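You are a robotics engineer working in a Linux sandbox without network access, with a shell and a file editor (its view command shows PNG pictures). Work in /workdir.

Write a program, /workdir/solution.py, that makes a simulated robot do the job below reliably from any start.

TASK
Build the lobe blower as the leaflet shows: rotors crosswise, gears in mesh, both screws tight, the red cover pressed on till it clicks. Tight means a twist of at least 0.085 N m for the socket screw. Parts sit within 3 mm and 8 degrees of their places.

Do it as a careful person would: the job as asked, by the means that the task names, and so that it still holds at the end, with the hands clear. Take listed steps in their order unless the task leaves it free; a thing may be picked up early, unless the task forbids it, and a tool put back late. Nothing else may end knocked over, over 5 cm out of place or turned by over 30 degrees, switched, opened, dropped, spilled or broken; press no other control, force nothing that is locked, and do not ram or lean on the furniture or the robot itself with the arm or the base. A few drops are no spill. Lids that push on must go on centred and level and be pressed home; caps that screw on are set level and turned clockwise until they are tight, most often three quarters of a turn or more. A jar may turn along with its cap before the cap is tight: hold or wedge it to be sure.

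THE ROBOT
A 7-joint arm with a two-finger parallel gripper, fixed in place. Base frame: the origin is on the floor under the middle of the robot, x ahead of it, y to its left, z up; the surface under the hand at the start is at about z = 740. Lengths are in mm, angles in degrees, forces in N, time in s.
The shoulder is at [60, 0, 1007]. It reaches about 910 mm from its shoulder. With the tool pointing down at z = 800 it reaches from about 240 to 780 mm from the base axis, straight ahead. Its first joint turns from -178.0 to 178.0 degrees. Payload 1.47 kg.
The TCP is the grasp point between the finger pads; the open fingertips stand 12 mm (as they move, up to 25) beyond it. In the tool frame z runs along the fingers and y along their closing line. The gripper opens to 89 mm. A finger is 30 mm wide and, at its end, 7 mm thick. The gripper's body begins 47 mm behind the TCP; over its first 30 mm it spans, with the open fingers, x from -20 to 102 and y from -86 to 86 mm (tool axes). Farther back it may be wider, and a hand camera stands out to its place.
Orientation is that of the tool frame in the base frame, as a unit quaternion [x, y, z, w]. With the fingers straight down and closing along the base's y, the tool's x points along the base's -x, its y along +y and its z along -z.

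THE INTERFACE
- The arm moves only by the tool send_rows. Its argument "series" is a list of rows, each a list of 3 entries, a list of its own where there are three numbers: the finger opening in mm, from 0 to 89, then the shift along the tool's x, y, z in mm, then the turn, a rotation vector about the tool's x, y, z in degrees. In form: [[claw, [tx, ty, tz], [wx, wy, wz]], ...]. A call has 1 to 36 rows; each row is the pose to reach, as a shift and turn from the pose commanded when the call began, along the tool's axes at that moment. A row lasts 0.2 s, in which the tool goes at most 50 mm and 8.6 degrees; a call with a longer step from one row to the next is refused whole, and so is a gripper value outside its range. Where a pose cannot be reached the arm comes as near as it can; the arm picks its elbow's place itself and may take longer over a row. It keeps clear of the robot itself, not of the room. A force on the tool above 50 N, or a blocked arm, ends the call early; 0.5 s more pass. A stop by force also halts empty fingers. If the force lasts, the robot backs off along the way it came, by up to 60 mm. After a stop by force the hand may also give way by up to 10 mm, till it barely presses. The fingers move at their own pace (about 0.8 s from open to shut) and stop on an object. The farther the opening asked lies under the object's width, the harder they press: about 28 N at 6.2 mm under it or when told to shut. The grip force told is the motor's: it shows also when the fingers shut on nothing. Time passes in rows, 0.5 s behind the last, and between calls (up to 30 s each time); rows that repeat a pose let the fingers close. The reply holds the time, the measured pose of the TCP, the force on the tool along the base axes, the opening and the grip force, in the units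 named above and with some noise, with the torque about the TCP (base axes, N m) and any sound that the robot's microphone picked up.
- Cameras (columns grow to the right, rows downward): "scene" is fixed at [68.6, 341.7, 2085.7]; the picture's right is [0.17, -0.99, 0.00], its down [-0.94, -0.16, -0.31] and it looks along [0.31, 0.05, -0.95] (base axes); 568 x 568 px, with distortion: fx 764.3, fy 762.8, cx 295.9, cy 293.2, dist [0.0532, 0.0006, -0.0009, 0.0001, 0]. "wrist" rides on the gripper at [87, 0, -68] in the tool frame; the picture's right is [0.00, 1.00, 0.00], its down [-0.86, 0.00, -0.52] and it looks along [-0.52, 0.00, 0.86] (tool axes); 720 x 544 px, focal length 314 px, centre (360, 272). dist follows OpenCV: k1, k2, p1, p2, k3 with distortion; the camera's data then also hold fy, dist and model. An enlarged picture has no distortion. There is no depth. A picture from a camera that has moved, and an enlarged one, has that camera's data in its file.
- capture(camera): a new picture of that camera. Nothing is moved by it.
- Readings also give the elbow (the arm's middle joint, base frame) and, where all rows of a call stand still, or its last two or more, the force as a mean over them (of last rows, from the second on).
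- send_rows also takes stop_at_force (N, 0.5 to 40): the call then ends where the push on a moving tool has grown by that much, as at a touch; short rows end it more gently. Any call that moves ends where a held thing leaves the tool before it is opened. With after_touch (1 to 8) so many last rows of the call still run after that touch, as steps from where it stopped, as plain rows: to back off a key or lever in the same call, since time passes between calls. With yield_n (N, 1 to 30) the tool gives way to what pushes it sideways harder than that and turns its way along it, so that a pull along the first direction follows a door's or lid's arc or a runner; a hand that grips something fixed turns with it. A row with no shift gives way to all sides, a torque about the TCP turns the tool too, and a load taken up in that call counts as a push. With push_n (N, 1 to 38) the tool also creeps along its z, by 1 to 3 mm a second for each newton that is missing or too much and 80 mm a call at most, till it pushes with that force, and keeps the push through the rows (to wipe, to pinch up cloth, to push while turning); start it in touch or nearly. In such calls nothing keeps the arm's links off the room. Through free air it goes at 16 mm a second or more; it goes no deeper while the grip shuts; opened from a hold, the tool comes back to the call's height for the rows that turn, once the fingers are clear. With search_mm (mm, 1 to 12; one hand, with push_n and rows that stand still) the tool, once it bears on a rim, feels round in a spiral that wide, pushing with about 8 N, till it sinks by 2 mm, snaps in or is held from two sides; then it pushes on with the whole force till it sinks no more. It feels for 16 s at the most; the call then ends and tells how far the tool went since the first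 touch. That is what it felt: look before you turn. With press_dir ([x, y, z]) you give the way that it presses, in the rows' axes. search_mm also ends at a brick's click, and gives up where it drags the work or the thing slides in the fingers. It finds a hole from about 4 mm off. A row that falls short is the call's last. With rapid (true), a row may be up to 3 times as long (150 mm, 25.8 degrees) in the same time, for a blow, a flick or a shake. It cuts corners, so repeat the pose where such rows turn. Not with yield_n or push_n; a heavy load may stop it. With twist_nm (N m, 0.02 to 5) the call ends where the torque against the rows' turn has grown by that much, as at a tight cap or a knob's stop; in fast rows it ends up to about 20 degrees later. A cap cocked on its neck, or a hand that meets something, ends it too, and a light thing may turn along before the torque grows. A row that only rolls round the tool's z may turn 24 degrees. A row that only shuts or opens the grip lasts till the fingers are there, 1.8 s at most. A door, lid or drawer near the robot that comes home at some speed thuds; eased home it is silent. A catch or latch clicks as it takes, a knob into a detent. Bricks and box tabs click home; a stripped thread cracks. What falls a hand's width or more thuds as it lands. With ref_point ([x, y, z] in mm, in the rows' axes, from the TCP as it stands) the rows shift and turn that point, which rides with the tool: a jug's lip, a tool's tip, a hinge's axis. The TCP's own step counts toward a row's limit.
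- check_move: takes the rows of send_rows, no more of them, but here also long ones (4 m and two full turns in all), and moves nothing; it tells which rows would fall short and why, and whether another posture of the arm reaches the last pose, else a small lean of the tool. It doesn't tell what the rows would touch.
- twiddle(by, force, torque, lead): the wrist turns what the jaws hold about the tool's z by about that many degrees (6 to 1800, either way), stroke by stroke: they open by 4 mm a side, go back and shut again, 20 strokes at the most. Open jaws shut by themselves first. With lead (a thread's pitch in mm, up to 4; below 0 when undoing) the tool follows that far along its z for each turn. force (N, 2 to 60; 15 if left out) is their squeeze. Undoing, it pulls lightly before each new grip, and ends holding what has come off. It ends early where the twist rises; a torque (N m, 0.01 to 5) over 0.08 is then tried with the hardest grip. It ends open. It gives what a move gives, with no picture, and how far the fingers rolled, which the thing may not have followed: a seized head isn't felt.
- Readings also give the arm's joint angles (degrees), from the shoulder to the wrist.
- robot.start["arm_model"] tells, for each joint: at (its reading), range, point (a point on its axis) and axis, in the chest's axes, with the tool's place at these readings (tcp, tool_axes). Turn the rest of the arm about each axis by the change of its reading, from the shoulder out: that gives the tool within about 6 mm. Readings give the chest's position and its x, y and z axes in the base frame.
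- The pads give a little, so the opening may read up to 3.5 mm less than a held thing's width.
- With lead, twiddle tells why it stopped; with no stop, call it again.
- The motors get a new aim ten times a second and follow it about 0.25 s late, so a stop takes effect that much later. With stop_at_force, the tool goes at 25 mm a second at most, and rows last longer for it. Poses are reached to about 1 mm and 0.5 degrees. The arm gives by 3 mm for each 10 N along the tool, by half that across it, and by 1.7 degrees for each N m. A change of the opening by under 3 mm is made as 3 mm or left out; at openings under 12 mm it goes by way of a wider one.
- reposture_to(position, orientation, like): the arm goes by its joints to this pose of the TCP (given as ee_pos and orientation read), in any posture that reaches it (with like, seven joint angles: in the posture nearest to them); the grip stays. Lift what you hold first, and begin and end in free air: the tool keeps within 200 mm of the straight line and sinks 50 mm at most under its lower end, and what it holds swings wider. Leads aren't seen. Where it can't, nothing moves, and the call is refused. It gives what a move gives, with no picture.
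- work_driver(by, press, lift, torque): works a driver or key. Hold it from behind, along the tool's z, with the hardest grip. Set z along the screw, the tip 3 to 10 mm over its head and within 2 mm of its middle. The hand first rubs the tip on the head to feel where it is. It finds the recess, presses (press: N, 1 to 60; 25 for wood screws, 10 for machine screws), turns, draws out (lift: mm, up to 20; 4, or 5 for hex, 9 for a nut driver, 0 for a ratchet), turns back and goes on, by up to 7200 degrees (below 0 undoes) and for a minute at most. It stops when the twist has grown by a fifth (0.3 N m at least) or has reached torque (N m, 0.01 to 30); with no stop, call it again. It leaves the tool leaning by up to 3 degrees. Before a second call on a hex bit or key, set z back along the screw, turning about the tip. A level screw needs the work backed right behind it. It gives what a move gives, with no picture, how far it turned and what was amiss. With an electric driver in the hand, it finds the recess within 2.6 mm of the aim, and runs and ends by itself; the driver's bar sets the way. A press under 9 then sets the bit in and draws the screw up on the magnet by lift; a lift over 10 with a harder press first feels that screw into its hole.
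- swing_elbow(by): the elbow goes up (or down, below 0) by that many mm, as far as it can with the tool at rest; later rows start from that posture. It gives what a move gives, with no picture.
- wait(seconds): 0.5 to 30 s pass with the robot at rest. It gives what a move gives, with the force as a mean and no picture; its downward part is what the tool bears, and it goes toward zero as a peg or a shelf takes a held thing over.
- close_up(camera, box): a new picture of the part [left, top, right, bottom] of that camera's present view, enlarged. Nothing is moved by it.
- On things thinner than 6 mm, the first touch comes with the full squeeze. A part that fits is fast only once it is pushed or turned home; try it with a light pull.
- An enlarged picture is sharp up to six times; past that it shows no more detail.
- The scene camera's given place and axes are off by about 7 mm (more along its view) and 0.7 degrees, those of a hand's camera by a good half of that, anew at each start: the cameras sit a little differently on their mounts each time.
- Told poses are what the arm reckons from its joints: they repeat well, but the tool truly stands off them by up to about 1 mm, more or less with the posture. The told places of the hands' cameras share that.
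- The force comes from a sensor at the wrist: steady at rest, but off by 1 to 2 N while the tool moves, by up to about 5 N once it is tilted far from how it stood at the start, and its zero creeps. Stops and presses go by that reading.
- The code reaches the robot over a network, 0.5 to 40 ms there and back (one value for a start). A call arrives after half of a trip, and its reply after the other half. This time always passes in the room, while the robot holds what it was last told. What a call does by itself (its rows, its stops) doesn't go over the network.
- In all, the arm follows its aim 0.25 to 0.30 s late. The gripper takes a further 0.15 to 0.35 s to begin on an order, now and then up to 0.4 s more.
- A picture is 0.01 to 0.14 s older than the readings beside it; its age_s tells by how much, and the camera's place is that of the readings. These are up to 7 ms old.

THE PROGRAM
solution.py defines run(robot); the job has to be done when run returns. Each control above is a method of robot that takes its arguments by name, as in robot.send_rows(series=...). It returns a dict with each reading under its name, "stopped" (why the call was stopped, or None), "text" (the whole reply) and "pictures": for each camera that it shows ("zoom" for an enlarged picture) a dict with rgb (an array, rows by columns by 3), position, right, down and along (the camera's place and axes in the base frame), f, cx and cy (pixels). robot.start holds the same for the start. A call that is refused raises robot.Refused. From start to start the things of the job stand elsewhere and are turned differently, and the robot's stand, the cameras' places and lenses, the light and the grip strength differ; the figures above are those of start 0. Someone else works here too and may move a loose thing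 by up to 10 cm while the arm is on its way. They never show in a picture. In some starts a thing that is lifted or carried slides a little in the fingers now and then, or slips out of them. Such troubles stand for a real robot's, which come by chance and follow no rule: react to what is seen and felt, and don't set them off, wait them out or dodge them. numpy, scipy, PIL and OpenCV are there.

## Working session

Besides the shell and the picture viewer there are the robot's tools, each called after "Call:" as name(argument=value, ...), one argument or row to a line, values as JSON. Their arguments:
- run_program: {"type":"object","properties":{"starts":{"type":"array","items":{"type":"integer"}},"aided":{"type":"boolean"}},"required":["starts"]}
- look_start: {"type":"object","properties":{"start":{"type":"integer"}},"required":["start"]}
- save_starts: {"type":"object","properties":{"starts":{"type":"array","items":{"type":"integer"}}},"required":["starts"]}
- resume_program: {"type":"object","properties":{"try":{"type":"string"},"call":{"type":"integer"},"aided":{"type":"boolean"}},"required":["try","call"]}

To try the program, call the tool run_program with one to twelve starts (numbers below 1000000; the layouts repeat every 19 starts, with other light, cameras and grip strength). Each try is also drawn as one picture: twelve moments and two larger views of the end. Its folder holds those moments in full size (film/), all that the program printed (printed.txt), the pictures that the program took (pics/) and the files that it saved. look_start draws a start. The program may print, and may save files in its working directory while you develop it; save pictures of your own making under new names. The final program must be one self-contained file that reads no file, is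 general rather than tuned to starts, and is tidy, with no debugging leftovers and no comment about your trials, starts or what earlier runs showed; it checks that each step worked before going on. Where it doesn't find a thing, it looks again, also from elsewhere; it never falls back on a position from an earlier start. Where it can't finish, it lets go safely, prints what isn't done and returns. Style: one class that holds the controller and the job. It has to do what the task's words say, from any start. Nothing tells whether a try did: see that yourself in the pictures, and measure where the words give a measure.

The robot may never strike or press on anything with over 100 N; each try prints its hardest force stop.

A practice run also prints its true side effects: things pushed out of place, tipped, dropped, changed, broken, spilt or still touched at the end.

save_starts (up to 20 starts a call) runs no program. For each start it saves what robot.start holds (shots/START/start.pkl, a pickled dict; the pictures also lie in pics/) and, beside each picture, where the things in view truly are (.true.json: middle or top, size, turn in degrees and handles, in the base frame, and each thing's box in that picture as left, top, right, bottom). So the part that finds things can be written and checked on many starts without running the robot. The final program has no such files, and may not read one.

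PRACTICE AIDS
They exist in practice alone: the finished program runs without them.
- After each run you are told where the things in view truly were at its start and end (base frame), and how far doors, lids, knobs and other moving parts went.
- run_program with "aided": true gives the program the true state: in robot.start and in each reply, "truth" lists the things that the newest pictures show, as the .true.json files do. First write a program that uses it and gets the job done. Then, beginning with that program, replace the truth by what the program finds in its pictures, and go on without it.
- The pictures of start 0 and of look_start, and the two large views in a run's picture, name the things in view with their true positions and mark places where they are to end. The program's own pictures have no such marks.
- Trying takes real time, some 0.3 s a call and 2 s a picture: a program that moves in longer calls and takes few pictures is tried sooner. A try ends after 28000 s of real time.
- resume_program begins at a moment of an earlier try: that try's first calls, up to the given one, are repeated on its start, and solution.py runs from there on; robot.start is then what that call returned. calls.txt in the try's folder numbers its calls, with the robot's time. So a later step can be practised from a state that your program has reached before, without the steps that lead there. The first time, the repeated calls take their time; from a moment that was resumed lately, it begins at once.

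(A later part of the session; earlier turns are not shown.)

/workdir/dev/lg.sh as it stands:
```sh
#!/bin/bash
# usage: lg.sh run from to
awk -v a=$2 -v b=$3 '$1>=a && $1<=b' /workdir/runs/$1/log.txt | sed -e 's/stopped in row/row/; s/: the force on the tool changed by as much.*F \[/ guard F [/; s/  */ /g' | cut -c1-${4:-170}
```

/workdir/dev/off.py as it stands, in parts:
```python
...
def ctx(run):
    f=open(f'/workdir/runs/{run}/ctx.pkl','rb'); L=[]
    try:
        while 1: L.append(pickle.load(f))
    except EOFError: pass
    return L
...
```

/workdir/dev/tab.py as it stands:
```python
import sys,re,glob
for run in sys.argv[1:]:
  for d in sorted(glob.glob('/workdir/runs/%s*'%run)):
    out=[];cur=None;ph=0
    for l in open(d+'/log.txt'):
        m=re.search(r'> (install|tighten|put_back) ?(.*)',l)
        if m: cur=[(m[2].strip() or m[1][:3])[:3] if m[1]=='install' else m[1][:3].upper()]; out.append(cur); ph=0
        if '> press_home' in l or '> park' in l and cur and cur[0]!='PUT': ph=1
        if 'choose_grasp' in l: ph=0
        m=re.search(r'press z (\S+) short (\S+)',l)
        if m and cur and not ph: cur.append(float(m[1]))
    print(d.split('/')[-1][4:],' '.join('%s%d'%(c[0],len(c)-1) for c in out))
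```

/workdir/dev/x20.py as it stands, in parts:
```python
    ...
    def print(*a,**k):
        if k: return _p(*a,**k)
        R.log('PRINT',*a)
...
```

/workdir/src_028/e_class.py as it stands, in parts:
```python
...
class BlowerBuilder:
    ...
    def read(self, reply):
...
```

```bash
cd /workdir; python3 dev/tab.py 032; grep "PRINT\|HEARD\|STOP" runs/032_start4[5-9]/log.txt | grep -v "torque grew" | cut -c9-170; dev/lg.sh 032_start46 130 900 200 | grep -v turn_key | cut -c1-190 | head -150
```

```text
start45 bea2 bea2 dow2 dow2 cas8 rot3 rot5 hea3 scr2 scr2 TIG1 TIG1 PUT2 bea3 bea3 gea3 gea3 cov3
start46 bea2 bea2 dow2 dow2 cas2 rot3 rot3 hea3 scr2 scr2 TIG2 TIG3 TIG5 TIG17 TIG9
start47 bea2 bea2 dow2 dow2 cas2 rot3 rot0 rot3 hea3 scr2 scr2 TIG1 TIG1 PUT2 bea3 bea3 gea15 gea4 gea4 gea3 gea3 cov3
start48 bea2 bea2 dow2 dow2 cas2 rot3 rot3 hea3 scr2 scr2 TIG1 TIG1 PUT2 bea0 bea3 bea3 gea3 gea3 gea0 cov4
start49 bea2 bea2 dow2 dow2 cas9 rot3 rot3 hea3 scr4 scr2 TIG1 TIG1 PUT2 bea3 bea3 gea3 gea3 cov7
_start45/log.txt: 1260 1650.3      HEARD ['heard: snap']
_start45/log.txt: 1274 1665.0  PRINT The blower is built.
_start46/log.txt:  990 1387.5    STOP send_rows stopped in row 3: the force on the tool changed by as much as was asked; the commanded pose now lies on the ro F [
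_start46/log.txt: 1033 1443.3    STOP send_rows stopped in row 4: the force on the tool changed by as much as was asked; the commanded pose now lies on the ro F [
_start46/log.txt: 1033 1443.3  PRINT Trying again, as the hand met something on its way down.
_start46/log.txt: 1226 1690.1  PRINT Trying again, as there is no free way.
_start46/log.txt: 1837 2489.6  PRINT Trying again, as there is no free way.
_start46/log.txt: 2232 3000.7  PRINT CRASH ^^^^^^^^^^^^^^^^^^^^^^^^^^^^^^^^^^^
_start47/log.txt:  433  573.1    HEARD ['heard: thud']
_start47/log.txt:  433  573.1    STOP send_rows stopped in row 10: the held thing left the tool; the commanded pose is now the measured one F [-0.1, 0.3, 0.1]
_start47/log.txt:  433  573.1  PRINT Trying again, as the rotor slipped out of the fingers.
_start47/log.txt: 1207 1679.5  PRINT Trying again, as the gear doesn't go home.
_start47/log.txt: 1255 1729.2  PRINT Trying again, as the gear doesn't go home.
_start47/log.txt: 1296 1771.3  PRINT Trying again, as the gear doesn't go home.
_start47/log.txt: 1496 2014.2      HEARD ['heard: snap']
_start47/log.txt: 1508 2026.9  PRINT The blower is built.
_start48/log.txt:  937 1282.0  PRINT Trying again, as the fingers missed the bearing.
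_start48/log.txt: 1239 1659.3  PRINT Trying again, as the gear doesn't sit in its place.
_start48/log.txt: 1329 1763.6      HEARD ['heard: snap']
_start48/log.txt: 1344 1779.8  PRINT The blower is built.
_start49/log.txt: 1314 1709.0      HEARD ['heard: snap']
_start49/log.txt: 1327 1722.9  PRINT The blower is built.
 130 199.0 spot base True pic 24 [0.96] [436.75 336.34 740.35 41.76 0.02] TRUE d=[ 0.2 -0.3 -0.8] dyaw=0.2 tilt=0/0.0 z=[ 0. 25.] 
 134 205.0 measure_grip T pic 25 [0.93, 0.93, 0.92] [-0. -0. -0.] [ 0. -0. -0.] op 21.7 TRUE d=[-0.4 -0.4 -0.4] dyaw=0.0 tilt=0/0.1 z=[36. 51.] 
 143 215.1 press z 21.5 short -1.0 F [0.5 0.7 6.5]/13 op 21.7 
 145 217.4 press z 19.8 short -0.1 F [ 0.9 -0.3 10. ]/15 op 21.7 
 150 223.7 > press_home bearing
 174 252.2 press z 25.5 short 0.0 F [-0.5 0.1 12.2]/44 op 0.0 
 178 256.8 press z 24.9 short 2.4 F [ 0.2 0.2 19.5]/18 op 0.0 
 182 261.8 > install dowel
 182 261.8 choose_grasp dowel (8, 0, 315, 0) op 24 fits True tilt 0 pinch [ 0. 0. -6.] r 643 
 185 265.2 spot dowel True pic 26 [0.94] [402.9 545.26 745.39 134.8 0.3 ] TRUE d=[-0. -1.1 -0.4] dyaw=0.0 tilt=0/0.3 z=[ 5. 77.] 
 193 276.5 measure_grip CLRT pic 27 [0.72, 0.76, 0.77] [-0.7 -0.1 0. ] [-0.1 -0.3 0. ] op 7.6 TRUE d=[-0. 0.1 0.3] dyaw=0.0 tilt=0/0.1 z=[121. 193.] 
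 196 280.6 spot base True pic 28 [0.96] [436.58 336.43 740.24 41.77 0.02] TRUE d=[ 0.4 -0.4 -0.7] dyaw=0.2 tilt=0/0.0 z=[ 0. 25.] 
 200 286.3 measure_grip T pic 29 [0.8, 0.8, 0.81] [ 0. 0. -0.] [-0. 0. -0.] op 7.6 TRUE d=[-0.1 0. -0.4] dyaw=0.0 tilt=0/0.1 z=[ 35. 107.] 
 211 297.8 press z 22.0 short -0.3 F [-0.2 -0.5 2.7]/8 op 7.6 
 222 310.4 press z 9.5 short 1.1 F [-0.7 0. 23.5]/22 op 7.6 
 227 316.7 > press_home dowel
 240 330.8 press z 82.2 short -0.3 F [-0.2 -0.1 0.2]/44 op 0.0 
 243 334.2 press z 81.4 short 1.9 F [-0.7 0.5 6.6]/6 op 0.0 
 247 338.8 > install dowel
 247 338.8 choose_grasp dowel (8, 0, 285, 0) op 24 fits True tilt 0 pinch [ 0. 0. -6.] r 653 
 249 341.4 spot dowel True pic 30 [0.96] [374.98 573.39 745.41 134.8 0.36] TRUE d=[-0.1 -0.2 -0.4] dyaw=0.0 tilt=0/0.4 z=[ 5. 77.] 
 261 356.8 measure_grip CLRT pic 31 [0.9, 0.8, 0.91] [-0. -0. -0.] [-0. -0.5 0. ] op 7.6 TRUE d=[-0.4 -0.8 -0.4] dyaw=0.0 tilt=0/0.6 z=[122. 194.] 
 265 361.9 spot base True pic 32 [0.96] [436.43 336.36 740.42 41.76 0.03] TRUE d=[ 0.6 -0.4 -0.9] dyaw=0.2 tilt=0/0.0 z=[ 0. 25.] 
 269 367.9 measure_grip T pic 33 [0.7, 0.73, 0.76] [ 0.1 -0. 0. ] [-0. 0.5 0.1] op 7.6 TRUE d=[-0.2 -0.6 -0.2] dyaw=0.0 tilt=0/0.6 z=[ 37. 109.] 
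 278 377.6 press z 22.4 short 0.1 F [-0.5 0.2 1.2]/8 op 7.6 
 287 387.9 press z 17.0 short 8.5 F [-0.9 -1.2 23.9]/22 op 7.6 
 292 394.2 > press_home dowel
 317 421.6 press z 82.1 short -0.4 F [ 0.3 0.7 24.9]/44 op 0.0 
 321 426.1 press z 81.3 short 1.8 F [ 1. 0.9 31.4]/31 op 0.0 
 325 431.1 > install casing
 325 431.1 choose_grasp casing (58, 0, 0, 0) op 74 fits True tilt 0 pinch [ 0. 0. -6.] r 459 
 327 434.4 spot casing True pic 34 [0.99] [264.42 411.79 739.77 131.71 0.01] TRUE d=[-0.4 0.2 -0.3] dyaw=0.3 tilt=0/0.0 z=[ 0. 37.] 
 335 448.4 measure_grip CLRT pic 35 [0.97, 0.98, 0.98] [-0. -0. -0.1] [ 0.2 -0.3 -0. ] op 58.1 TRUE d=[ 0.1 -0.8 0.1] dyaw=0.3 tilt=0/0.1 z=[121. 158.] 
 337 452.4 spot base True pic 36 [0.98] [436.54 336.22 740.48 41.77 0.03] TRUE d=[ 0.5 -0.2 -1. ] dyaw=0.2 tilt=0/0.0 z=[ 0. 25.] 
 340 455.2 measure_grip T pic 37 [0.94, 0.95, 0.95] [-0. -0. -0.1] [ 0. -0. 0.1] op 58.1 TRUE d=[-1.1 -0.5 0.4] dyaw=0.1 tilt=0/0.2 z=[ 91. 128.] 
 352 468.6 press z 75.5 short 0.0 F [ 0.2 -0.1 0.5]/5 op 58.1 
 358 478.2 press z 24.4 short 0.8 F [-0.2 1.6 9.1]/9 op 58.1 
 360 480.1 > draw_near 
 364 484.6 standing casing -0.8 pic 38 [0.96, 0.96] TRUE d=[-0.6 -0.2 -1. ] dyaw=0.2 tilt=0/0.0 z=[25. 62.] 
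 364 484.6 > install rotor
 364 484.6 choose_grasp rotor (10, 0, 270, 0) op 26 fits True tilt 0 pinch [ 0. 0. -6.] r 640 
 367 488.8 spot rotor True pic 39 [0.82] [497.44 466.56 740.19 50.2 0.01] TRUE d=[ 0.6 -0.6 -0.7] dyaw=-0.2 tilt=0/0.0 z=[ 0. 91.] 
 377 501.8 measure_grip CLRT pic 40 [0.78, 0.92, 0.91] [-0.2 0.1 0. ] [-0.1 -0.7 0.1] op 9.9 TRUE d=[-0. -0.1 -0.5] dyaw=-0.2 tilt=0/0.8 z=[120. 211.] 
 380 508.8 spot base True pic 41 [0.99] [436.55 336.77 740.35 41.77 0.03] TRUE d=[ 0.4 -0.8 -0.9] dyaw=0.2 tilt=0/0.0 z=[ 0. 25.] 
 384 513.9 measure_grip T pic 42 [0.81, 0.83, 0.84] [ 0. -0.1 0. ] [0. 0. 0.1] op 9.9 TRUE d=[ 0.2 -0.5 0.2] dyaw=0.3 tilt=1/0.3 z=[ 60. 151.] 
 402 533.5 press z 43.4 short -1.1 F [-0.2 0.2 0.2]/4 op 9.9 
 415 549.0 press z 17.7 short -0.8 F [-0.6 0.5 0. ]/4 op 9.9 
 419 553.4 press z 16.1 short 4.6 F [-0.4 -0.3 9.8]/7 op 9.9 
 422 555.3 standing rotor -1.4 pic 43 [0.83, 0.81] TRUE d=[-0.7 -0.1 0.1] dyaw=-4.8 tilt=0/0.0 z=[ 13. 104.] 
 426 559.3 standing rotor -0.7 pic 44 [0.91, 0.94] TRUE d=[-0.7 -0.1 0.1] dyaw=-4.8 tilt=0/0.0 z=[ 13. 104.] 
 426 559.3 > install rotor
 426 559.3 choose_grasp rotor (10, 0, 90, 0) op 26 fits True tilt 0 pinch [ 0. 0. -6.] r 635 
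 428 562.5 spot rotor True pic 45 [0.88] [228.23 612.23 740.17 62.34 0.01] TRUE d=[-0.2 -0.2 -0.7] dyaw=-0.3 tilt=0/0.0 z=[ 0. 91.] 
 435 573.1 measure_grip CLRT pic 46 [0.89, 0.85, 0.89] [-0.7 0. 0. ] [-0.1 -0.7 0.3] op 9.9 TRUE d=[ 0.6 0.1 -0.4] dyaw=-0.4 tilt=0/0.6 z=[120. 212.] 
 438 579.0 spot base True pic 47 [0.93] [435.87 336.2 740.28 41.8 0.03] TRUE d=[ 1.1 -0.2 -0.8] dyaw=0.2 tilt=0/0.0 z=[ 0. 25.] 
 442 584.1 measure_grip T pic 48 [0.72, 0.75, 0.71] [-0. -0. 0.] [-0. 0. 0.] op 9.9 TRUE d=[-0.2 0.1 -0.1] dyaw=-0.3 tilt=1/0.2 z=[ 61. 153.] 
 458 601.9 press z 44.5 short 0.0 F [-0.5 0. 0.4]/4 op 9.9 
 472 618.5 press z 18.4 short -0.1 F [0.2 0. 0.3]/4 op 9.9 
 477 624.0 press z 12.5 short 1.2 F [ 0.6 -0.7 8.3]/7 op 9.9 
 483 629.8 standing rotor -1.6 pic 49 [0.82, 0.85] TRUE d=[ 0.2 0.1 -0.8] dyaw=0.2 tilt=0/0.0 z=[ 13. 104.] 
 483 629.8 > install head plate
 483 629.8 choose_grasp head plate (58, 0, 0, 0) op 74 fits True tilt 0 pinch [ 0. 0. -6.] r 566 
 486 633.0 spot head plate True pic 50 [0.92] [590.64 196.26 740.08 53.28 0. ] TRUE d=[ 0.4 -0.3 -0.1] dyaw=-0.3 tilt=0/0.0 z=[ 0. 18.] 
 497 649.8 measure_grip CLRT pic 51 [0.58, 0.58, 0.58] [0.1 0. 0. ] [ 0.1 -0.3 -0. ] op 58.1 TRUE d=[-0.1 -0.5 -0.1] dyaw=-0.1 tilt=0/0.1 z=[122. 140.] 
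 500 653.9 spot base True pic 52 [0.93] [436.04 336.14 739.85 41.76 0.03] TRUE d=[ 1. -0.1 -0.3] dyaw=0.2 tilt=0/0.0 z=[ 0. 25.] 
 504 657.2 measure_grip T pic 53 [0.56, 0.56, 0.56] [ 0. 0. -0.] [-0. -0. -0.] op 58.1 TRUE d=[-1. 0. -0.5] dyaw=0.0 tilt=0/0.3 z=[113. 132.] 
 516 670.5 press z 97.8 short 0.3 F [-0.2 -0.1 0.1]/5 op 58.1 
 526 682.2 press z 77.0 short -0.5 F [ 0. -0.3 0.3]/5 op 58.1 
 530 687.4 press z 61.3 short 1.3 F [-0.4 -0.3 10. ]/9 op 58.1 
 536 693.3 standing head plate -0.5 pic 54 [0.48, 0.48] TRUE d=[-0.1 -0.1 0.2] dyaw=0.2 tilt=0/0.0 z=[62. 80.] 
 536 693.3 > install screw
 536 693.3 choose_grasp screw (10, 0, 240, 0) op 26 fits True tilt 0 pinch [ 0. 0. -6.] r 692 
 539 697.4 spot screw True pic 55 [0.92] [703.78 258.31 745.36 134.67 0.25] TRUE d=[ 0.1 -0.2 -0.9] dyaw=0.0 tilt=0/0.2 z=[ 5. 66.] 
 547 707.9 measure_grip CLRT pic 56 [0.93, 0.93, 0.93] [-0.2 0.1 -0. ] [-0.2 -0.5 -0. ] op 9.5 TRUE d=[-0.3 0.2 -0.8] dyaw=0.0 tilt=1/0.8 z=[105. 166.] 
 549 711.2 spot base True pic 57 [0.88] [435.97 336.01 739.94 41.79 0.03] TRUE d=[ 1. -0. -0.4] dyaw=0.2 tilt=0/0.0 z=[ 0. 25.] 
 552 715.0 measure_grip T pic 58 [0.94, 0.93, 0.93] [-0.1 -0. -0.1] [ 0. -0. -0.] op 9.5 TRUE d=[-0.3 -0.7 -0.4] dyaw=0.0 tilt=1/0.4 z=[ 82. 143.] 
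 571 735.5 press z 65.5 short 0.0 F [ 0.2 -0.6 -0.3]/3 op 9.5 
 575 742.5 press z 22.2 short 1.7 F [-0.2 -0.8 7.6]/7 op 9.5 
 580 748.4 > run_down screw
 584 759.3 roll yaw -116 stopped False op 9.5 
 590 772.0 roll yaw -116 stopped False op 9.5 
 596 784.1 roll yaw -116 stopped False op 9.5 
 607 800.9 roll yaw -116 stopped False op 9.5 
 613 813.1 roll yaw -117 stopped False op 9.5 
 619 826.2 roll yaw -116 stopped False op 9.5 
 625 839.0 roll yaw -116 stopped False op 9.5 
 631 851.9 roll yaw -116 stopped False op 8.7 
 637 861.5 STOP send_rows row 3: the torque grew by the amount asked; the commanded pose is now the measured one F [0.2, 0.1, 1.0]
 637 861.5 roll yaw 133 stopped True op 9.1 
 643 869.3 STOP send_rows row 4: the torque grew by the amount asked; the commanded pose is now the measured one F [0.7, -0.2, 0.6]
 643 869.3 roll yaw 103 stopped True op 8.4 
 649 875.6 standing screw -0.2 pic 59 [1.0, 1.0] TRUE d=[ 0.5 -0.5 -0.5] dyaw=0.0 tilt=0/0.0 z=[17. 78.] 
 649 875.6 > install screw
 649 875.6 choose_grasp screw (10, 0, 15, 7) op 26 fits True tilt 0 pinch [ 0. 0. -6.] r 709 
 651 879.5 spot screw True pic 60 [0.85] [731.88 229.87 745.36 134.67 0.45] TRUE d=[ 0.3 0. -0.9] dyaw=0.0 tilt=0/0.4 z=[ 5. 66.] 
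 659 891.5 measure_grip CLRT pic 61 [0.76, 0.87, 0.79] [-1. 0.1 0.2] [-0.1 -1. -0. ] op 9.5 TRUE d=[-0. -0.1 -0.2] dyaw=0.0 tilt=0/1.6 z=[143. 204.] 
 662 899.3 spot base True pic 62 [1.0] [435.98 336.69 740.2 41.72 0.03] TRUE d=[ 0. -0.7 -0.7] dyaw=0.3 tilt=0/0.0 z=[ 0. 25.] 
 666 904.0 measure_grip T pic 63 [0.89, 0.89, 0.89] [-0. -0. -0.] [ 0. 0. -0.] op 9.5 TRUE d=[-0.3 -0.1 -0.8] dyaw=0.0 tilt=1/0.2 z=[ 82. 143.] 
 684 923.4 press z 65.5 short 0.0 F [-0.2 -0.1 -0.2]/3 op 9.5 
 688 930.4 press z 24.4 short 3.7 F [-0.1 -0.1 9.1]/7 op 9.5 
 693 936.3 > run_down screw
 697 948.0 roll yaw -26 stopped False op 9.5 
 703 959.7 roll yaw -26 stopped False op 9.5 
 709 970.4 roll yaw -26 stopped False op 9.5 
 715 980.5 roll yaw -26 stopped False op 9.5 
 721 991.0 roll yaw -26 stopped False op 9.1 
 727 1000.9 roll yaw -26 stopped False op 9.1 
 733 1011.9 roll yaw -26 stopped False op 9.1 
 739 1022.9 roll yaw -26 stopped False op 8.7 
 745 1032.9 roll yaw -26 stopped False op 9.5 
 751 1043.4 roll yaw -26 stopped False op 9.5 
 757 1054.1 roll yaw -26 stopped False op 9.5 
 763 1064.2 roll yaw -26 stopped False op 9.5 
 769 1074.4 roll yaw -26 stopped False op 9.5 
 775 1084.7 roll yaw -26 stopped False op 9.5 
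 781 1095.2 roll yaw -26 stopped False op 9.1 
 787 1105.3 roll yaw -26 stopped False op 9.5 
 793 1116.1 roll yaw -26 stopped False op 9.5 
 799 1126.4 roll yaw -26 stopped False op 9.5 
 805 1137.1 roll yaw -26 stopped False op 9.5 
 811 1147.2 roll yaw -26 stopped False op 9.5 
 817 1154.5 standing screw 1.0 pic 64 [0.39, 0.59] TRUE d=[1.4 1.8 7.3] dyaw=0.0 tilt=5/0.0 z=[25. 86.] 
 817 1154.5 > tighten key
 817 1154.5 choose_grasp key (14, 0, 180, 21) op 30 fits True tilt 0 pinch [ 0. 0. -6.] r 740 
 821 1166.3 spot key True pic 65 [0.96] [778.56 184.21 745.28 44.91 0.53] 
 832 1178.8 measure_grip CLRT pic 66 [0.92, 0.92, 0.91] [ 0.2 0. -0.1] [-0.1 0.1 -0. ] op 14.1 
 835 1187.5 spot base True pic 67 [0.65] [435.73 339.56 740.01 40.16 0.03] TRUE d=[ 1.3 0.4 -0.5] dyaw=-0.2 tilt=0/0.0 z=[ 0. 25.] 
 839 1192.0 measure_grip T pic 68 [0.72, 0.73, 0.9] [-2.7 0. 3.1] [ 0. -1.8 0. ] op 14.1 
 848 1202.3 press z 76.2 short 6.2 F [-0.4 -1.1 7.5]/6 op 14.1 
 874 1237.5 measure_grip T pic 69 [0.79, 0.79, 0.78] [0. 0.1 0. ] [-0. 0. -0.] op 14.1 
 884 1248.0 press z 77.1 short 7.1 F [-1.2 -1.4 8.3]/6 op 14.1 
```

```bash
cd /workdir; for d in runs/02[6-9]_* runs/032_*; do [ -f $d/log.txt ] && awk -v n=${d#runs/} '/> install/{k=$NF} /> run_down/{printf "%s/%s ", z,f} /press z/{z=$5; f=$0; sub(/.*F \[/,"",f); sub(/\].*/,"",f); split(f,a," "); f=a[3]} END{printf "| "}' $d/log.txt; done; echo; dev/lg.sh 032_start46 884 1300 200 | grep -v turn_key | cut -c1-170 | head -50
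```

```text
| 23.0/8.1 22.8/8.4 | 22.7/8.2 22.5/9.5 | 23.1/10. 24.6/7.6 | 23.0/7.5 24.6/9.2 | 22.8/9.6 22.5/8.6 | 22.3/7.9 22.5/8.5 | 22.5/7.1 22.8/7.4 | 22.9/10. 26.4/7.4 | 22.9/7.9 22.2/8.2 | 22.3/7.8 22.3/7.6 | 22.2/8.2 22.7/8.9 | 22.1/7.6 22.7/8. | 22.3/8.1 22.5/8.8 | 23.1/7.4 22.6/8.9 | 22.2/7.6 24.4/9.1 | 22.9/7.4 22.2/8. | 22.5/7.1 21.7/8.5 | 22.5/7.3 22.3/7.7 | 
 884 1248.0 press z 77.1 short 7.1 F [-1.2 -1.4 8.3]/6 op 14.1 
 906 1277.7 > tighten key
 909 1283.5 spot base True pic 70 [0.99] [435.87 339.71 740. 40.09 0.03] TRUE d=[ 1.1 0.3 -0.5] dyaw=-0.1 tilt=0/0.0 z=[ 0. 25.] 
 913 1288.1 measure_grip T pic 71 [0.65, 0.69, 0.73] [ 0. 0.4 -0. ] [-0.2 0. -0.1] op 14.1 
 923 1299.0 press z 76.2 short 6.2 F [0. 0.1 8.3]/6 op 14.4 
 949 1334.2 measure_grip T pic 72 [0.54, 0.64, 0.82] [ 9.7 -0.6 1.2] [0.4 4.8 0.2] op 14.1 
 962 1349.2 press z 71.1 short 1.1 F [-1.2 -1.9 7.2]/6 op 14.4 
 989 1385.4 measure_grip T pic 73 [0.38, 0.41, 0.5] [ 5.3 0.1 -3.9] [0.2 3.2 0.6] op 14.4 
 990 1387.5 STOP send_rows row 3 guard F [0.2, -0.1, 1.2]
 999 1396.7 press z 83.0 short 13.0 F [0. 0.2 7.9]/6 op 14.4 
 1027 1435.8 spot base True pic 74 [0.83] [437.14 338.76 740.27 40. 0.03] TRUE d=[-0.1 1.2 -0.8] dyaw=-0.0 tilt=0/0.0 z=[ 0. 25.] 
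 1032 1441.6 measure_grip T pic 75 [0.45, 0.48, 0.67] [-2.4 -0.3 -4.4] [-0.1 -0.1 -0.5] op 14.1 
 1033 1443.3 STOP send_rows row 4 guard F [0.4, -0.9, 1.6]
 1033 1443.3 RAISE hover RuntimeError('the hand met something on its way down')
 1033 1443.3 PRINT Trying again, as the hand met something on its way down.
 1033 1443.3 > back_off 
 1038 1448.8 measure_grip CLRT pic 76 [0.68, 0.79, 0.8] [-0. -0.2 0.1] [-0.1 -0. -0.7] op 14.1 
 1038 1448.8 > tighten key
 1040 1452.8 spot base True pic 77 [0.66] [436.85 338.88 740.27 40.03 0.03] TRUE d=[ 0.1 1.1 -0.8] dyaw=-0.0 tilt=0/0.0 z=[ 0. 25.] 
 1043 1456.8 measure_grip T pic 78 [0.62, 0.57, 0.72] [1.6 0. 1. ] [0.1 0.5 0.2] op 14.1 
 1053 1467.1 press z 82.1 short 12.1 F [ 1.5 -0.7 7.5]/6 op 14.1 
 1079 1502.4 measure_grip T pic 79 [0.58, 0.67, 0.69] [ 0.7 0. -2. ] [0. 0.8 0.1] op 14.1 
 1089 1513.6 press z 81.5 short 11.4 F [0.8 0.2 7.4]/6 op 14.1 
 1115 1549.0 measure_grip T pic 80 [0.56, 0.58, 0.63] [-0. 0.3 -0.1] [-0.2 0. -0.1] op 14.1 
 1125 1560.3 press z 82.2 short 12.2 F [1.4 0.1 8.1]/6 op 14.1 
 1154 1598.5 spot base True pic 81 [0.98] [436.08 340.81 740.24 40.11 0.03] TRUE d=[ 0.9 -0.8 -0.7] dyaw=-0.1 tilt=0/0.0 z=[ 0. 25.] 
 1158 1603.2 measure_grip F pic 82 [0.41, 0.42, 0.45] [0. 0. 0.] [-0. -0. -0.] op 14.1 
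 1168 1614.2 press z 80.4 short 10.5 F [0.8 0.5 7.2]/6 op 14.1 
 1195 1650.4 measure_grip T pic 83 [0.6, 0.57, 0.69] [ 3.5 -0. -4.3] [0. 2.6 0.1] op 14.1 
 1204 1660.5 press z 82.4 short 12.4 F [-1.1 -0.5 6.6]/6 op 14.1 
 1226 1690.1 RAISE travel RuntimeError('there is no free way')
 1226 1690.1 PRINT Trying again, as there is no free way.
 1226 1690.1 > back_off 
 1232 1698.1 measure_grip CLRT pic 84 [0.72, 0.81, 0.8] [-1.1 -0.8 0.5] [ 0.2 0.2 -0.2] op 14.1 
 1232 1698.1 > tighten key
 1235 1707.7 spot base True pic 85 [0.76] [437.78 339.35 739.92 39.93 0.03] TRUE d=[-0.8 0.6 -0.4] dyaw=0.1 tilt=0/0.0 z=[ 0. 25.] 
 1239 1712.3 measure_grip T pic 86 [0.31, 0.36, 0.6] [1.8 0.4 2.3] [-0.1 0.2 0.1] op 14.1 
 1249 1722.6 press z 82.0 short 12.0 F [ 1.6 -0.4 8.8]/6 op 14.1 
 1276 1758.8 measure_grip T pic 87 [0.56, 0.6, 0.56] [ 0.1 0.1 -0. ] [-0. 0. 0.] op 14.1 
 1285 1768.1 press z 79.7 short 9.7 F [ 0.2 -1. 7.8]/6 op 14.1 
```

```bash
cd /workdir; dev/lg.sh 032_start47 1075 1420 200 | cut -c1-175; echo; dev/lg.sh 032_start48 925 950 200 | cut -c1-175;  dev/lg.sh 032_start48 1170 1260 200 | cut -c1-175
```

```text
 1075 1536.7 spot gear True pic 96 [0.77, 0.81, 0.85] [635.87 257.8 740.11 -23.23 0.01] TRUE d=[ 0.1 -0.8 -0.6] dyaw=0.2 tilt=0/0.0 z=[ 0. 17.] 
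 1085 1551.3 measure_grip CLRT pic 97 [0.79, 0.76, 0.77] [ 0.3 -0.2 0. ] [-0. 0.7 -0.1] op 19.2 TRUE d=[ 0.1 -0.4 -0.2] dyaw=0.2 tilt=0/0.8 z=[121. 138.] 
 1087 1555.3 spot base True pic 98 [0.97] [429. 186.41 739.92 41.25 0.03] TRUE d=[-0. 0.6 -0.4] dyaw=-0.3 tilt=0/0.0 z=[ 0. 25.] 
 1090 1557.6 measure_grip T pic 99 [0.21, 0.76, 0.71] [ 1.8 0. -0. ] [-0. -0.4 -0.8] op 19.2 TRUE d=[-0.1 -3. -2. ] dyaw=0.0 tilt=3/0.3 z=[109. 128.] 
 1100 1567.9 press z 106.5 short 9.0 F [-0.7 -0.6 5.2]/5 op 19.2 
 1106 1574.4 press z 106.5 short 9.0 F [-1.2 -1.1 7.2]/5 op 19.2 
 1112 1580.9 press z 106.5 short 9.0 F [-2.1 -1.4 5.7]/5 op 19.2 
 1117 1586.3 press z 106.5 short 9.0 F [-1.1 0.3 5.5]/5 op 19.2 
 1124 1594.2 press z 106.4 short 8.9 F [-0.6 0.4 6.4]/5 op 19.2 
 1129 1598.2 measure_grip CLRT pic 100 [0.76, 0.78, 0.78] [-0. 0.1 0. ] [-0. 0.2 -0.3] op 19.2 TRUE d=[ 0.3 -2. -2.2] dyaw=-0.6 tilt=2/0.1 z=[124. 142.] 
 1132 1600.9 measure_grip T pic 101 [0.75, 0.76, 0.77] [ 0. -0. 0.] [-0. 0. -0.] op 19.2 TRUE d=[ 0.4 -2.5 -2.6] dyaw=-0.4 tilt=2/0.3 z=[109. 128.] 
 1138 1607.3 press z 106.5 short 9.0 F [-0.3 -1.3 6.7]/5 op 19.2 
 1143 1612.7 press z 106.3 short 8.8 F [-0.4 -1.3 6.9]/5 op 19.2 
 1148 1618.1 press z 106.2 short 8.7 F [-0.6 -1.1 5.5]/5 op 19.2 
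 1153 1623.4 press z 106.2 short 8.7 F [-0.5 0.8 6.9]/5 op 19.2 
 1158 1628.8 press z 106.4 short 8.9 F [-1.4 -0.6 5.4]/5 op 19.2 
 1163 1634.4 press z 106.1 short 8.6 F [-0.9 0.1 6.7]/5 op 19.2 
 1169 1641.5 press z 106.2 short 8.7 F [0.9 0.1 6. ]/5 op 19.2 
 1175 1646.4 measure_grip CLRT pic 102 [0.69, 0.64, 0.79] [-0. 0. -0.] [ 0. 0. -0.] op 19.2 TRUE d=[-0.3 -2.6 -2. ] dyaw=-0.8 tilt=1/0.2 z=[124. 142.] 
 1179 1650.0 measure_grip T pic 103 [0.77, 0.74, 0.66] [-0. 0. -0.] [ 0. 0. -0.] op 19.2 TRUE d=[ 0. -2. -2.1] dyaw=-0.3 tilt=0/0.3 z=[110. 128.] 
 1194 1666.2 press z 97.3 short -0.2 F [-0.1 0.3 0. ]/5 op 19.2 
 1204 1677.6 press z 90.0 short 0.5 F [-1.8 -0.9 7.4]/5 op 19.2 
 1204 1677.6 press z 90.0 short 4.6 F [-1.8 -0.9 7.4]/7 op 19.2 
 1207 1679.5 standing gear 1.7 pic 104 [0.82, 0.82] TRUE d=[-1. -0.8 1.6] dyaw=-0.3 tilt=0/0.0 z=[ 88. 106.] 
 1207 1679.5 RAISE install RuntimeError("the gear doesn't go home")
 1207 1679.5 PRINT Trying again, as the gear doesn't go home.
 1207 1679.5 > back_off 
 1212 1684.1 measure_grip CLRT pic 105 [0.66, 0.6, 0.73] [-0. 0.1 -0. ] [ 0. 0. -0.] op 19.2 TRUE d=[ 0.4 -1.8 -2.4] dyaw=-0.5 tilt=0/0.4 z=[125. 142.] 
 1212 1684.1 > install gear
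 1214 1686.5 spot base True pic 106 [0.76] [428.27 186.69 739.89 41.24 0.03] TRUE d=[ 0.7 0.3 -0.4] dyaw=-0.2 tilt=0/0.0 z=[ 0. 25.] 
 1217 1688.8 measure_grip T pic 107 [0.67, 0.69, 0.67] [-0. -0. -0.] [ 0. 0. -0.1] op 19.2 TRUE d=[ 0. -1.9 -1.9] dyaw=-0.5 tilt=0/0.3 z=[111. 128.] 
 1229 1701.3 press z 106.1 short 8.6 F [ 0.3 -1. 6.8]/5 op 19.2 
 1242 1715.9 press z 96.5 short -1.0 F [-0.1 0. 0.2]/5 op 19.2 
 1251 1726.1 press z 89.7 short 0.2 F [ 0.3 -1.3 4.8]/5 op 19.2 
 1252 1727.3 press z 89.5 short 4.2 F [-2.5 -0.5 8.6]/7 op 19.2 
 1255 1729.2 standing gear 1.6 pic 108 [0.73, 0.76] TRUE d=[-0.3 -1.1 0.6] dyaw=-0.2 tilt=1/0.0 z=[ 87. 105.] 
 1255 1729.2 RAISE install RuntimeError("the gear doesn't go home")
 1255 1729.2 PRINT Trying again, as the gear doesn't go home.
 1255 1729.2 > back_off 
 1260 1733.8 measure_grip CLRT pic 109 [0.63, 0.65, 0.66] [-0.1 -0. -0. ] [-0. 0.5 -0.3] op 19.2 TRUE d=[ 0. -2. -1.7] dyaw=-0.8 tilt=2/1.0 z=[124. 143.] 
 1260 1733.8 > install gear
 1262 1736.3 spot base True pic 110 [0.95] [428.75 186.68 739.72 41.29 0.03] TRUE d=[ 0.2 0.3 -0.2] dyaw=-0.3 tilt=0/0.0 z=[ 0. 25.] 
 1265 1738.6 measure_grip T pic 111 [0.69, 0.71, 0.68] [-0. -0. 0.] [-0. 0. -0.] op 19.2 TRUE d=[-0.4 -1.4 -2.6] dyaw=-0.4 tilt=1/0.6 z=[110. 128.] 
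 1273 1747.0 press z 106.2 short 8.7 F [-0.7 -2. 6.2]/5 op 19.2 
 1283 1758.1 press z 97.7 short 0.2 F [-0.1 -0.7 -0.2]/5 op 19.2 
 1291 1767.1 press z 89.6 short 0.1 F [-0.1 0.2 0.4]/5 op 19.2 
 1293 1769.4 press z 89.7 short 4.5 F [-1.6 -2.2 8.4]/7 op 19.2 
 1296 1771.3 standing gear 1.6 pic 112 [0.8, 0.79] TRUE d=[-0.8 -1.1 0.8] dyaw=-0.3 tilt=1/0.0 z=[ 87. 105.] 
 1296 1771.3 RAISE install RuntimeError("the gear doesn't go home")
 1296 1771.3 PRINT Trying again, as the gear doesn't go home.
 1296 1771.3 > back_off 
 1298 1773.9 > review 
 1298 1773.9 > put_away 
 1298 1773.9 > park 
 1301 1776.0 measure_grip CLRT pic 113 [0.65, 0.66, 0.79] [-0. 0. 0.] [-0. 0. -0.] op 19.2 TRUE d=[ 0.2 -1.6 -2.1] dyaw=-0.5 tilt=1/0.4 z=[124. 142.] 
 1304 1783.4 measure_grip T pic 114 [0.62, 0.62, 0.61] [-0. -0. -0.] [-0. 0. -0.1] op 19.2 TRUE d=[-0.7 -0.7 -2.7] dyaw=-0.3 tilt=1/0.3 z=[ 7. 24.] 
 1308 1787.9 press z 2.0 short 3.5 F [-0.8 -0.4 4.8]/4 op 19.2 
 1313 1794.5 > find key
 1316 1798.8 spot key True pic 115 [0.74] [742.87 74.17 744.66 45.02 3.89] 
 1316 1798.8 > find cover
 1319 1801.3 spot cover True pic 116 [0.97] [625.91 69.19 740.09 138.09 0. ] TRUE d=[ 0.1 -0.2 -0.1] dyaw=-0.1 tilt=0/0.0 z=[ 0. 38.] 
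 1319 1801.3 > find gear
 1322 1805.3 spot gear True pic 117 [0.78, 0.82, 0.86] [325.8 316.88 740.12 4.79 0. ] TRUE d=[ 0.2 0.1 -0.6] dyaw=0.2 tilt=0/0.0 z=[ 0. 17.] 
 1322 1805.3 > find gear
 1325 1810.2 spot gear True pic 118 [0.89, 0.91, 0.88] [576.04 -97.43 740.05 166.5 0. ] TRUE d=[-0. -0.6 -0.6] dyaw=0.5 tilt=0/0.0 z=[ 0. 17.] 
 1325 1810.2 > install gear
 1325 1810.2 choose_grasp gear (20, 0, 30, 0) op 36 fits True tilt 0 pinch [ 0. 0. -6.] r 414 
 1327 1814.5 spot gear True pic 119 [0.81, 0.83, 0.87] [325.8 316.93 740.1 4.53 0. ] TRUE d=[ 0.2 0.1 -0.6] dyaw=0.5 tilt=0/0.0 z=[ 0. 17.] 
 1335 1827.0 measure_grip CLRT pic 120 [0.75, 0.74, 0.74] [ 0.2 -0.3 0. ] [-0. 0.6 0.2] op 19.9 TRUE d=[-0.6 -0.6 0.4] dyaw=0.7 tilt=0/0.8 z=[105. 122.] 
 1337 1830.0 spot base True pic 121 [1.0] [428.68 186.67 739.81 41.28 0.03] TRUE d=[ 0.3 0.3 -0.3] dyaw=-0.3 tilt=0/0.0 z=[ 0. 25.] 
 1340 1832.3 measure_grip T pic 122 [0.76, 0.76, 0.77] [-0. -0. 0.] [-0. 0. 0.] op 19.9 TRUE d=[ 0.8 -0.7 -0.1] dyaw=-0.3 tilt=1/0.2 z=[112. 130.] 
 1352 1845.5 press z 97.4 short -0.1 F [-0.7 -1.1 -0.3]/5 op 19.9 
 1360 1854.5 press z 89.8 short 0.3 F [ 0. -0.2 0. ]/5 op 19.9 
 1363 1857.9 press z 87.5 short 2.2 F [-0.8 -0.8 7.5]/7 op 19.9 
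 1369 1863.5 standing gear 0.1 pic 123 [0.82, 0.8] TRUE d=[ 0.3 -0.1 0.7] dyaw=-0.3 tilt=1/0.0 z=[ 87. 105.] 
 1369 1863.5 > install gear
 1369 1863.5 choose_grasp gear (20, 0, 270, 0) op 36 fits True tilt 0 pinch [ 0. 0. -6.] r 525 
 1372 1867.5 spot gear True pic 124 [0.76, 0.8, 0.82] [575.85 -97.13 740.05 166.43 0. ] TRUE d=[ 0.2 -0.9 -0.5] dyaw=0.6 tilt=0/0.0 z=[ 0. 17.] 
 1383 1882.9 measure_grip CLRT pic 125 [0.78, 0.84, 0.86] [ 0.2 -0.2 -0. ] [ 0. 1.2 -0.1] op 19.9 TRUE d=[ 0. -0.7 -0.6] dyaw=0.5 tilt=0/1.4 z=[106. 123.] 
 1385 1886.3 spot base True pic 126 [0.96] [428.56 186.41 739.86 41.3 0.03] TRUE d=[ 0.4 0.6 -0.4] dyaw=-0.3 tilt=0/0.0 z=[ 0. 25.] 
 1388 1888.6 measure_grip T pic 127 [0.79, 0.79, 0.8] [ 0. -0. 0.] [0. 0. 0.] op 19.9 TRUE d=[-0.2 -0.4 0.1] dyaw=-0.2 tilt=1/0.0 z=[112. 130.] 
 1404 1905.6 press z 97.7 short 0.2 F [ 0.3 0.1 -0.3]/5 op 19.9 
 1412 1914.6 press z 89.5 short 0.0 F [0. 0.1 0. ]/5 op 19.9 
 1415 1918.1 press z 87.7 short 2.4 F [-0.1 0.3 7.4]/7 op 19.9 

 928 1265.3 > install bearing
 928 1265.3 choose_grasp bearing (22, 0, 90, 0) op 38 fits True tilt 0 pinch [ 0. 0. -6.] r 571 
 932 1272.8 spot bearing True pic 73 [0.93] [ 90.41 571.11 740.51 0. 0. ] TRUE d=[-0.4 -1.1 -1. ] dyaw=0.0 tilt=0/0.0 z=[ 0. 15.] 
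 937 1282.0 RAISE grasp RuntimeError('the fingers missed the bearing')
 937 1282.0 PRINT Trying again, as the fingers missed the bearing.
 937 1282.0 > back_off 
 940 1286.7 > install bearing
 940 1286.7 choose_grasp bearing (22, 0, 75, 0) op 38 fits True tilt 0 pinch [ 0. 0. -6.] r 572 
 943 1289.1 spot bearing False pic 74 [0.0] [ 90.41 571.11 740.51 0. 0. ] TRUE d=[-43.4 -70.1 -1. ] dyaw=0.0 tilt=0/0.0 z=[ 0. 15.] 
 943 1289.1 > find bearing
 946 1291.8 spot bearing False pic 75 [0.0] [ 90.41 571.11 740.51 0. 0. ] TRUE d=[-43.4 -70.1 -1. ] dyaw=0.0 tilt=0/0.0 z=[ 0. 15.] 
 948 1296.2 spot bearing False pic 76 [0.0] [ 90.41 571.11 740.51 0. 0. ] TRUE d=[-43.4 -70.1 -1. ] dyaw=0.0 tilt=0/0.0 z=[ 0. 15.] 
 1170 1578.6 press z 88.1 short 3.0 F [-0.4 -1. 7.8]/7 op 19.9 
 1173 1580.5 standing gear 1.1 pic 97 [0.75, 0.73] TRUE d=[ 0. -0.5 1.4] dyaw=0.4 tilt=1/0.0 z=[ 88. 105.] 
 1177 1584.4 standing gear 0.4 pic 98 [0.65, 0.67] TRUE d=[0. 0.5 0.4] dyaw=-1.6 tilt=3/0.0 z=[ 86. 106.] 
 1177 1584.4 > install gear
 1177 1584.4 choose_grasp gear (20, 0, 90, 0) op 36 fits True tilt 0 pinch [ 0. 0. -6.] r 604 
 1181 1591.1 spot gear True pic 99 [0.77, 0.73, 0.73] [663.79 20.61 740.64 108.08 0. ] TRUE d=[ 0.2 -0.6 -1.1] dyaw=-0.1 tilt=0/0.0 z=[ 0. 17.] 
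 1181 1591.1 choose_grasp gear (20, 0, 270, 0) op 36 fits True tilt 0 pinch [ 0. 0. -6.] r 604 
 1184 1596.3 spot gear True pic 100 [0.81, 0.82, 0.86] [664.21 20.51 740.77 108.44 0. ] TRUE d=[-0.2 -0.5 -1.3] dyaw=-0.4 tilt=0/0.0 z=[ 0. 17.] 
 1195 1611.8 measure_grip CLRT pic 101 [0.78, 0.83, 0.79] [0.2 0. 0. ] [-0. 0.3 0.8] op 19.9 TRUE d=[-0.4 0.4 -0.7] dyaw=-0.1 tilt=0/0.6 z=[107. 124.] 
 1199 1619.5 spot base True pic 102 [0.98] [396.48 397.29 740.44 137.55 0.01] TRUE d=[-0.5 -0.3 -0.9] dyaw=0.4 tilt=0/0.0 z=[ 0. 25.] 
 1203 1622.6 measure_grip T pic 103 [0.82, 0.82, 0.82] [-0. 0. 0.] [-0. 0. 0.1] op 19.9 TRUE d=[-0.4 -0.3 -0.9] dyaw=-0.3 tilt=1/0.3 z=[113. 130.] 
 1219 1639.7 press z 96.8 short -0.7 F [0. 0.1 0. ]/5 op 19.9 
 1226 1647.7 press z 89.4 short -0.1 F [0. 0.3 0.1]/5 op 19.9 
 1229 1651.1 press z 87.7 short 2.3 F [-0.7 0. 8. ]/7 op 19.9 
 1235 1656.7 standing gear 1.5 pic 104 [0.76, 0.73] TRUE d=[-0.7 0.9 0.1] dyaw=-0.6 tilt=3/0.0 z=[ 87. 106.] 
 1238 1659.3 spot base True pic 105 [0.95] [396.19 397.31 740.75 137.56 0.01] TRUE d=[-0.2 -0.3 -1.3] dyaw=0.4 tilt=0/0.0 z=[ 0. 25.] 
 1239 1659.3 standing gear 1.7 pic 106 [0.68, 0.64] TRUE d=[-0.4 0.9 -0.2] dyaw=-0.6 tilt=3/0.0 z=[ 87. 106.] 
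 1239 1659.3 RAISE install RuntimeError("the gear doesn't sit in its place")
 1239 1659.3 PRINT Trying again, as the gear doesn't sit in its place.
 1239 1659.3 > back_off 
 1242 1662.8 > install gear
 1243 1662.8 standing gear 1.7 pic 107 [0.66, 0.62] TRUE d=[-0.4 0.9 -0.2] dyaw=-0.6 tilt=3/0.0 z=[ 87. 106.] 
 1246 1665.5 spot base True pic 108 [0.95] [396.4 397.31 740.71 137.57 0.01] TRUE d=[-0.4 -0.3 -1.2] dyaw=0.4 tilt=0/0.0 z=[ 0. 25.] 
 1247 1665.5 standing gear 0.9 pic 109 [0.61, 0.65] TRUE d=[-0.6 0.9 -0.2] dyaw=-0.6 tilt=3/0.0 z=[ 87. 106.] 
 1247 1665.5 > install cover
 1247 1665.5 choose_grasp cover (46, 0, 180, 0) op 62 fits True tilt 0 pinch [ 0. 0. -6.] r 515 
 1250 1668.5 spot cover True pic 110 [0.99] [500.55 267.72 740.89 140.64 0. ] TRUE d=[-0.5 0.3 -0.9] dyaw=0.4 tilt=0/0.0 z=[ 0. 38.] 
 1260 1683.7 measure_grip CLRT pic 111 [0.81, 0.91, 0.96] [ 0.5 -0.1 0.1] [0. 1. 0.1] op 46.4 TRUE d=[-0.9 0.4 -0.6] dyaw=0.3 tilt=0/0.9 z=[121. 159.] 
```

```bash
cd /workdir; python3 - <<'EOF'
exec(open('/workdir/dev/off.py').read())
last=None
for c in ctx('032_start46'):
    d=sorted((t['centre'][0],t['foot_top_z'][0]-740) for t in c['truth'] if t['name']=='dowel pin' and t['centre'][1]<400 and t['centre'][0]>450)
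    if d and d[0][1]!=last: print(c['pic'],c['call'],c['name'],d); last=d[0][1]
EOF
for r in runs/02[78]_*; do grep -H -B3 -A0 "press z 2[4-6]\..*/7 op 9.5" $r/log.txt | cut -c6-200; done; grep -A28 "press z 2[4-6]\..*/7 op 9.5" runs/02[78]_*/log.txt | grep -c "roll"; grep -A28 "press z 2[4-6]\..*/7 op 9.5" runs/02[78]_*/log.txt | grep "standing" | cut -c6-180; cat dev/g3.py
```

```text
33 269 measure_grip [(486.0, 37.0)]
34 327 spot [(486.0, 10.0)]
64 817 standing [(487.0, 14.0)]
027_start35/log.txt-  685  920.7    spot base True pic 64 [0.96] [ 460.84    0.24  740.01 -106.7     0.02] TRUE d=[ 0.2 -0.2 -0.5] dyaw=-0.3 tilt=0/0.0 z=[ 0. 25.] 
027_start35/log.txt-  688  924.5    measure_grip T pic 65 [0.8, 0.8, 0.76] [-0.   0.1 -0. ] [-0.1 -0.   0. ] op 9.5 TRUE d=[ 0.1 -0.2  0.1] dyaw=0.0 tilt=1/0.5 z=[ 79. 140.] 
027_start35/log.txt-  705  942.8    press z 65.7 short 0.2 F [ 0.1 -0.3  0.1]/3 op 9.5 
027_start35/log.txt:  708  948.7    press z 24.6 short 3.8 F [ 0.2 -0.1  7.6]/7 op 9.5 
13
027_start35/log.txt-  809 1104.5    standing screw -1.4 pic 66 [1.0, 1.0] TRUE d=[ 0.  -0.1 -0.5] dyaw=0.0 tilt=0/0.0 z=[17. 78.] 
"""measure_grip tests: python3 dev/g3.py kinds(comma) run..."""
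import os; os.environ['OMP_NUM_THREADS']='1'
exec(open('dev/off.py').read())
exec(compile(''.join(open(f).read() for f in sorted(glob.glob('src/[e-g]_*.py'))),'cls','exec'))
_fit=fit; AG=[]
def fit(*a,**k):
    r=_fit(*a,**k); AG.append(round(float(r[1]),2)); return r
_cw=crosswise
def crosswise(*a):
    r=_cw(*a); AG[-1]=round(float(r[0]/max(r[1],1)),2); return r
from collections import defaultdict
S=defaultdict(list); V=int(os.environ.get('V',0))
for run in sys.argv[2:]:
    prev=None
    for c in ctx(run):
        first=prev is not None and prev['name']=='spot' and prev['state'][0]['held'] is None; prev=c
        if c['name']!='measure_grip': continue
        b=BlowerBuilder.__new__(BlowerBuilder); b.__dict__.update(c['state'][0]); b.reply={'opening':c['opening']}; k=b.held.kind
        if k not in sys.argv[1].split(',') : continue
        if not hasattr(b,'hold'): b.hold=SimpleNamespace(fits=True,pinch=(fingertip(b.width)-6)*UP)
        if not b.hold.fits or k=='key' and run=='022_start3': continue
        v=view_of(run,c); v.hidden=b.blockers(v.tool,b.held); b.close_up=lambda *a:v; g0=b.grip; AG.clear()
        b.measure_grip(first); g1=b.grip; L=[x for x in c['truth'] if NAMES.get(x['name'])==k]
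        def err(g):
            p=v.tool@g; m=moved(p,(0,0,MODELS[k].height/2))
            if not L: return 0*m,0
            x=min(L,key=lambda x:norm(x['centre']-m)); return (np.array(x['centre'])-m-[0,0,740-b.table]).round(1),round(x['tilt']-tilt_of(p),1)
        e0,e2=err(g0),err(g1); d=(v.tool@(g1-g0))[:3,3]
        if norm(d)>1.5 or abs(e2[0][2])>1.7 or norm(e2[0][:2])>1.6 or abs(e2[1])>1.6: print(run[1:].replace('start',''),k,c['pic'],'1st'*first,AG,'before',*e0,'new',*e2,'d',d.round(1),turn_of(g1@inv(g0))[1].round(1))
        for name,turn,sl in [('slide',0,3.3)]+[('t%d'%t,t,0) for t in (2,-2,5,-5,12,-12)]*first+[('t4s',4,3)]*first:
            P=frame(b.hold.pinch); b.grip=inv(v.tool)@shifted(v.tool@P@frame(turn=(0,turn,0))@inv(P)@g1,sl*UP); AG.clear(); b.measure_grip(first); d=(v.tool@(b.grip-g1))[:3,3]
            bad=norm(d[:2])>.8 or abs(d[2])>1.5 or apart(b.grip,g1)[1]>1.2; S[k,name+' 1st'*(first and name=='slide')].append(bad)
            if bad and V: print('   SIM',run,k,c['pic'],name,AG,d.round(1),round(apart(b.grip,g1)[1],1))
for k in sys.argv[1].split(','): print(k,' '.join('%s:%d/%d'%(n,sum(v),len(v)) for (kk,n),v in S.items() if kk==k))
```

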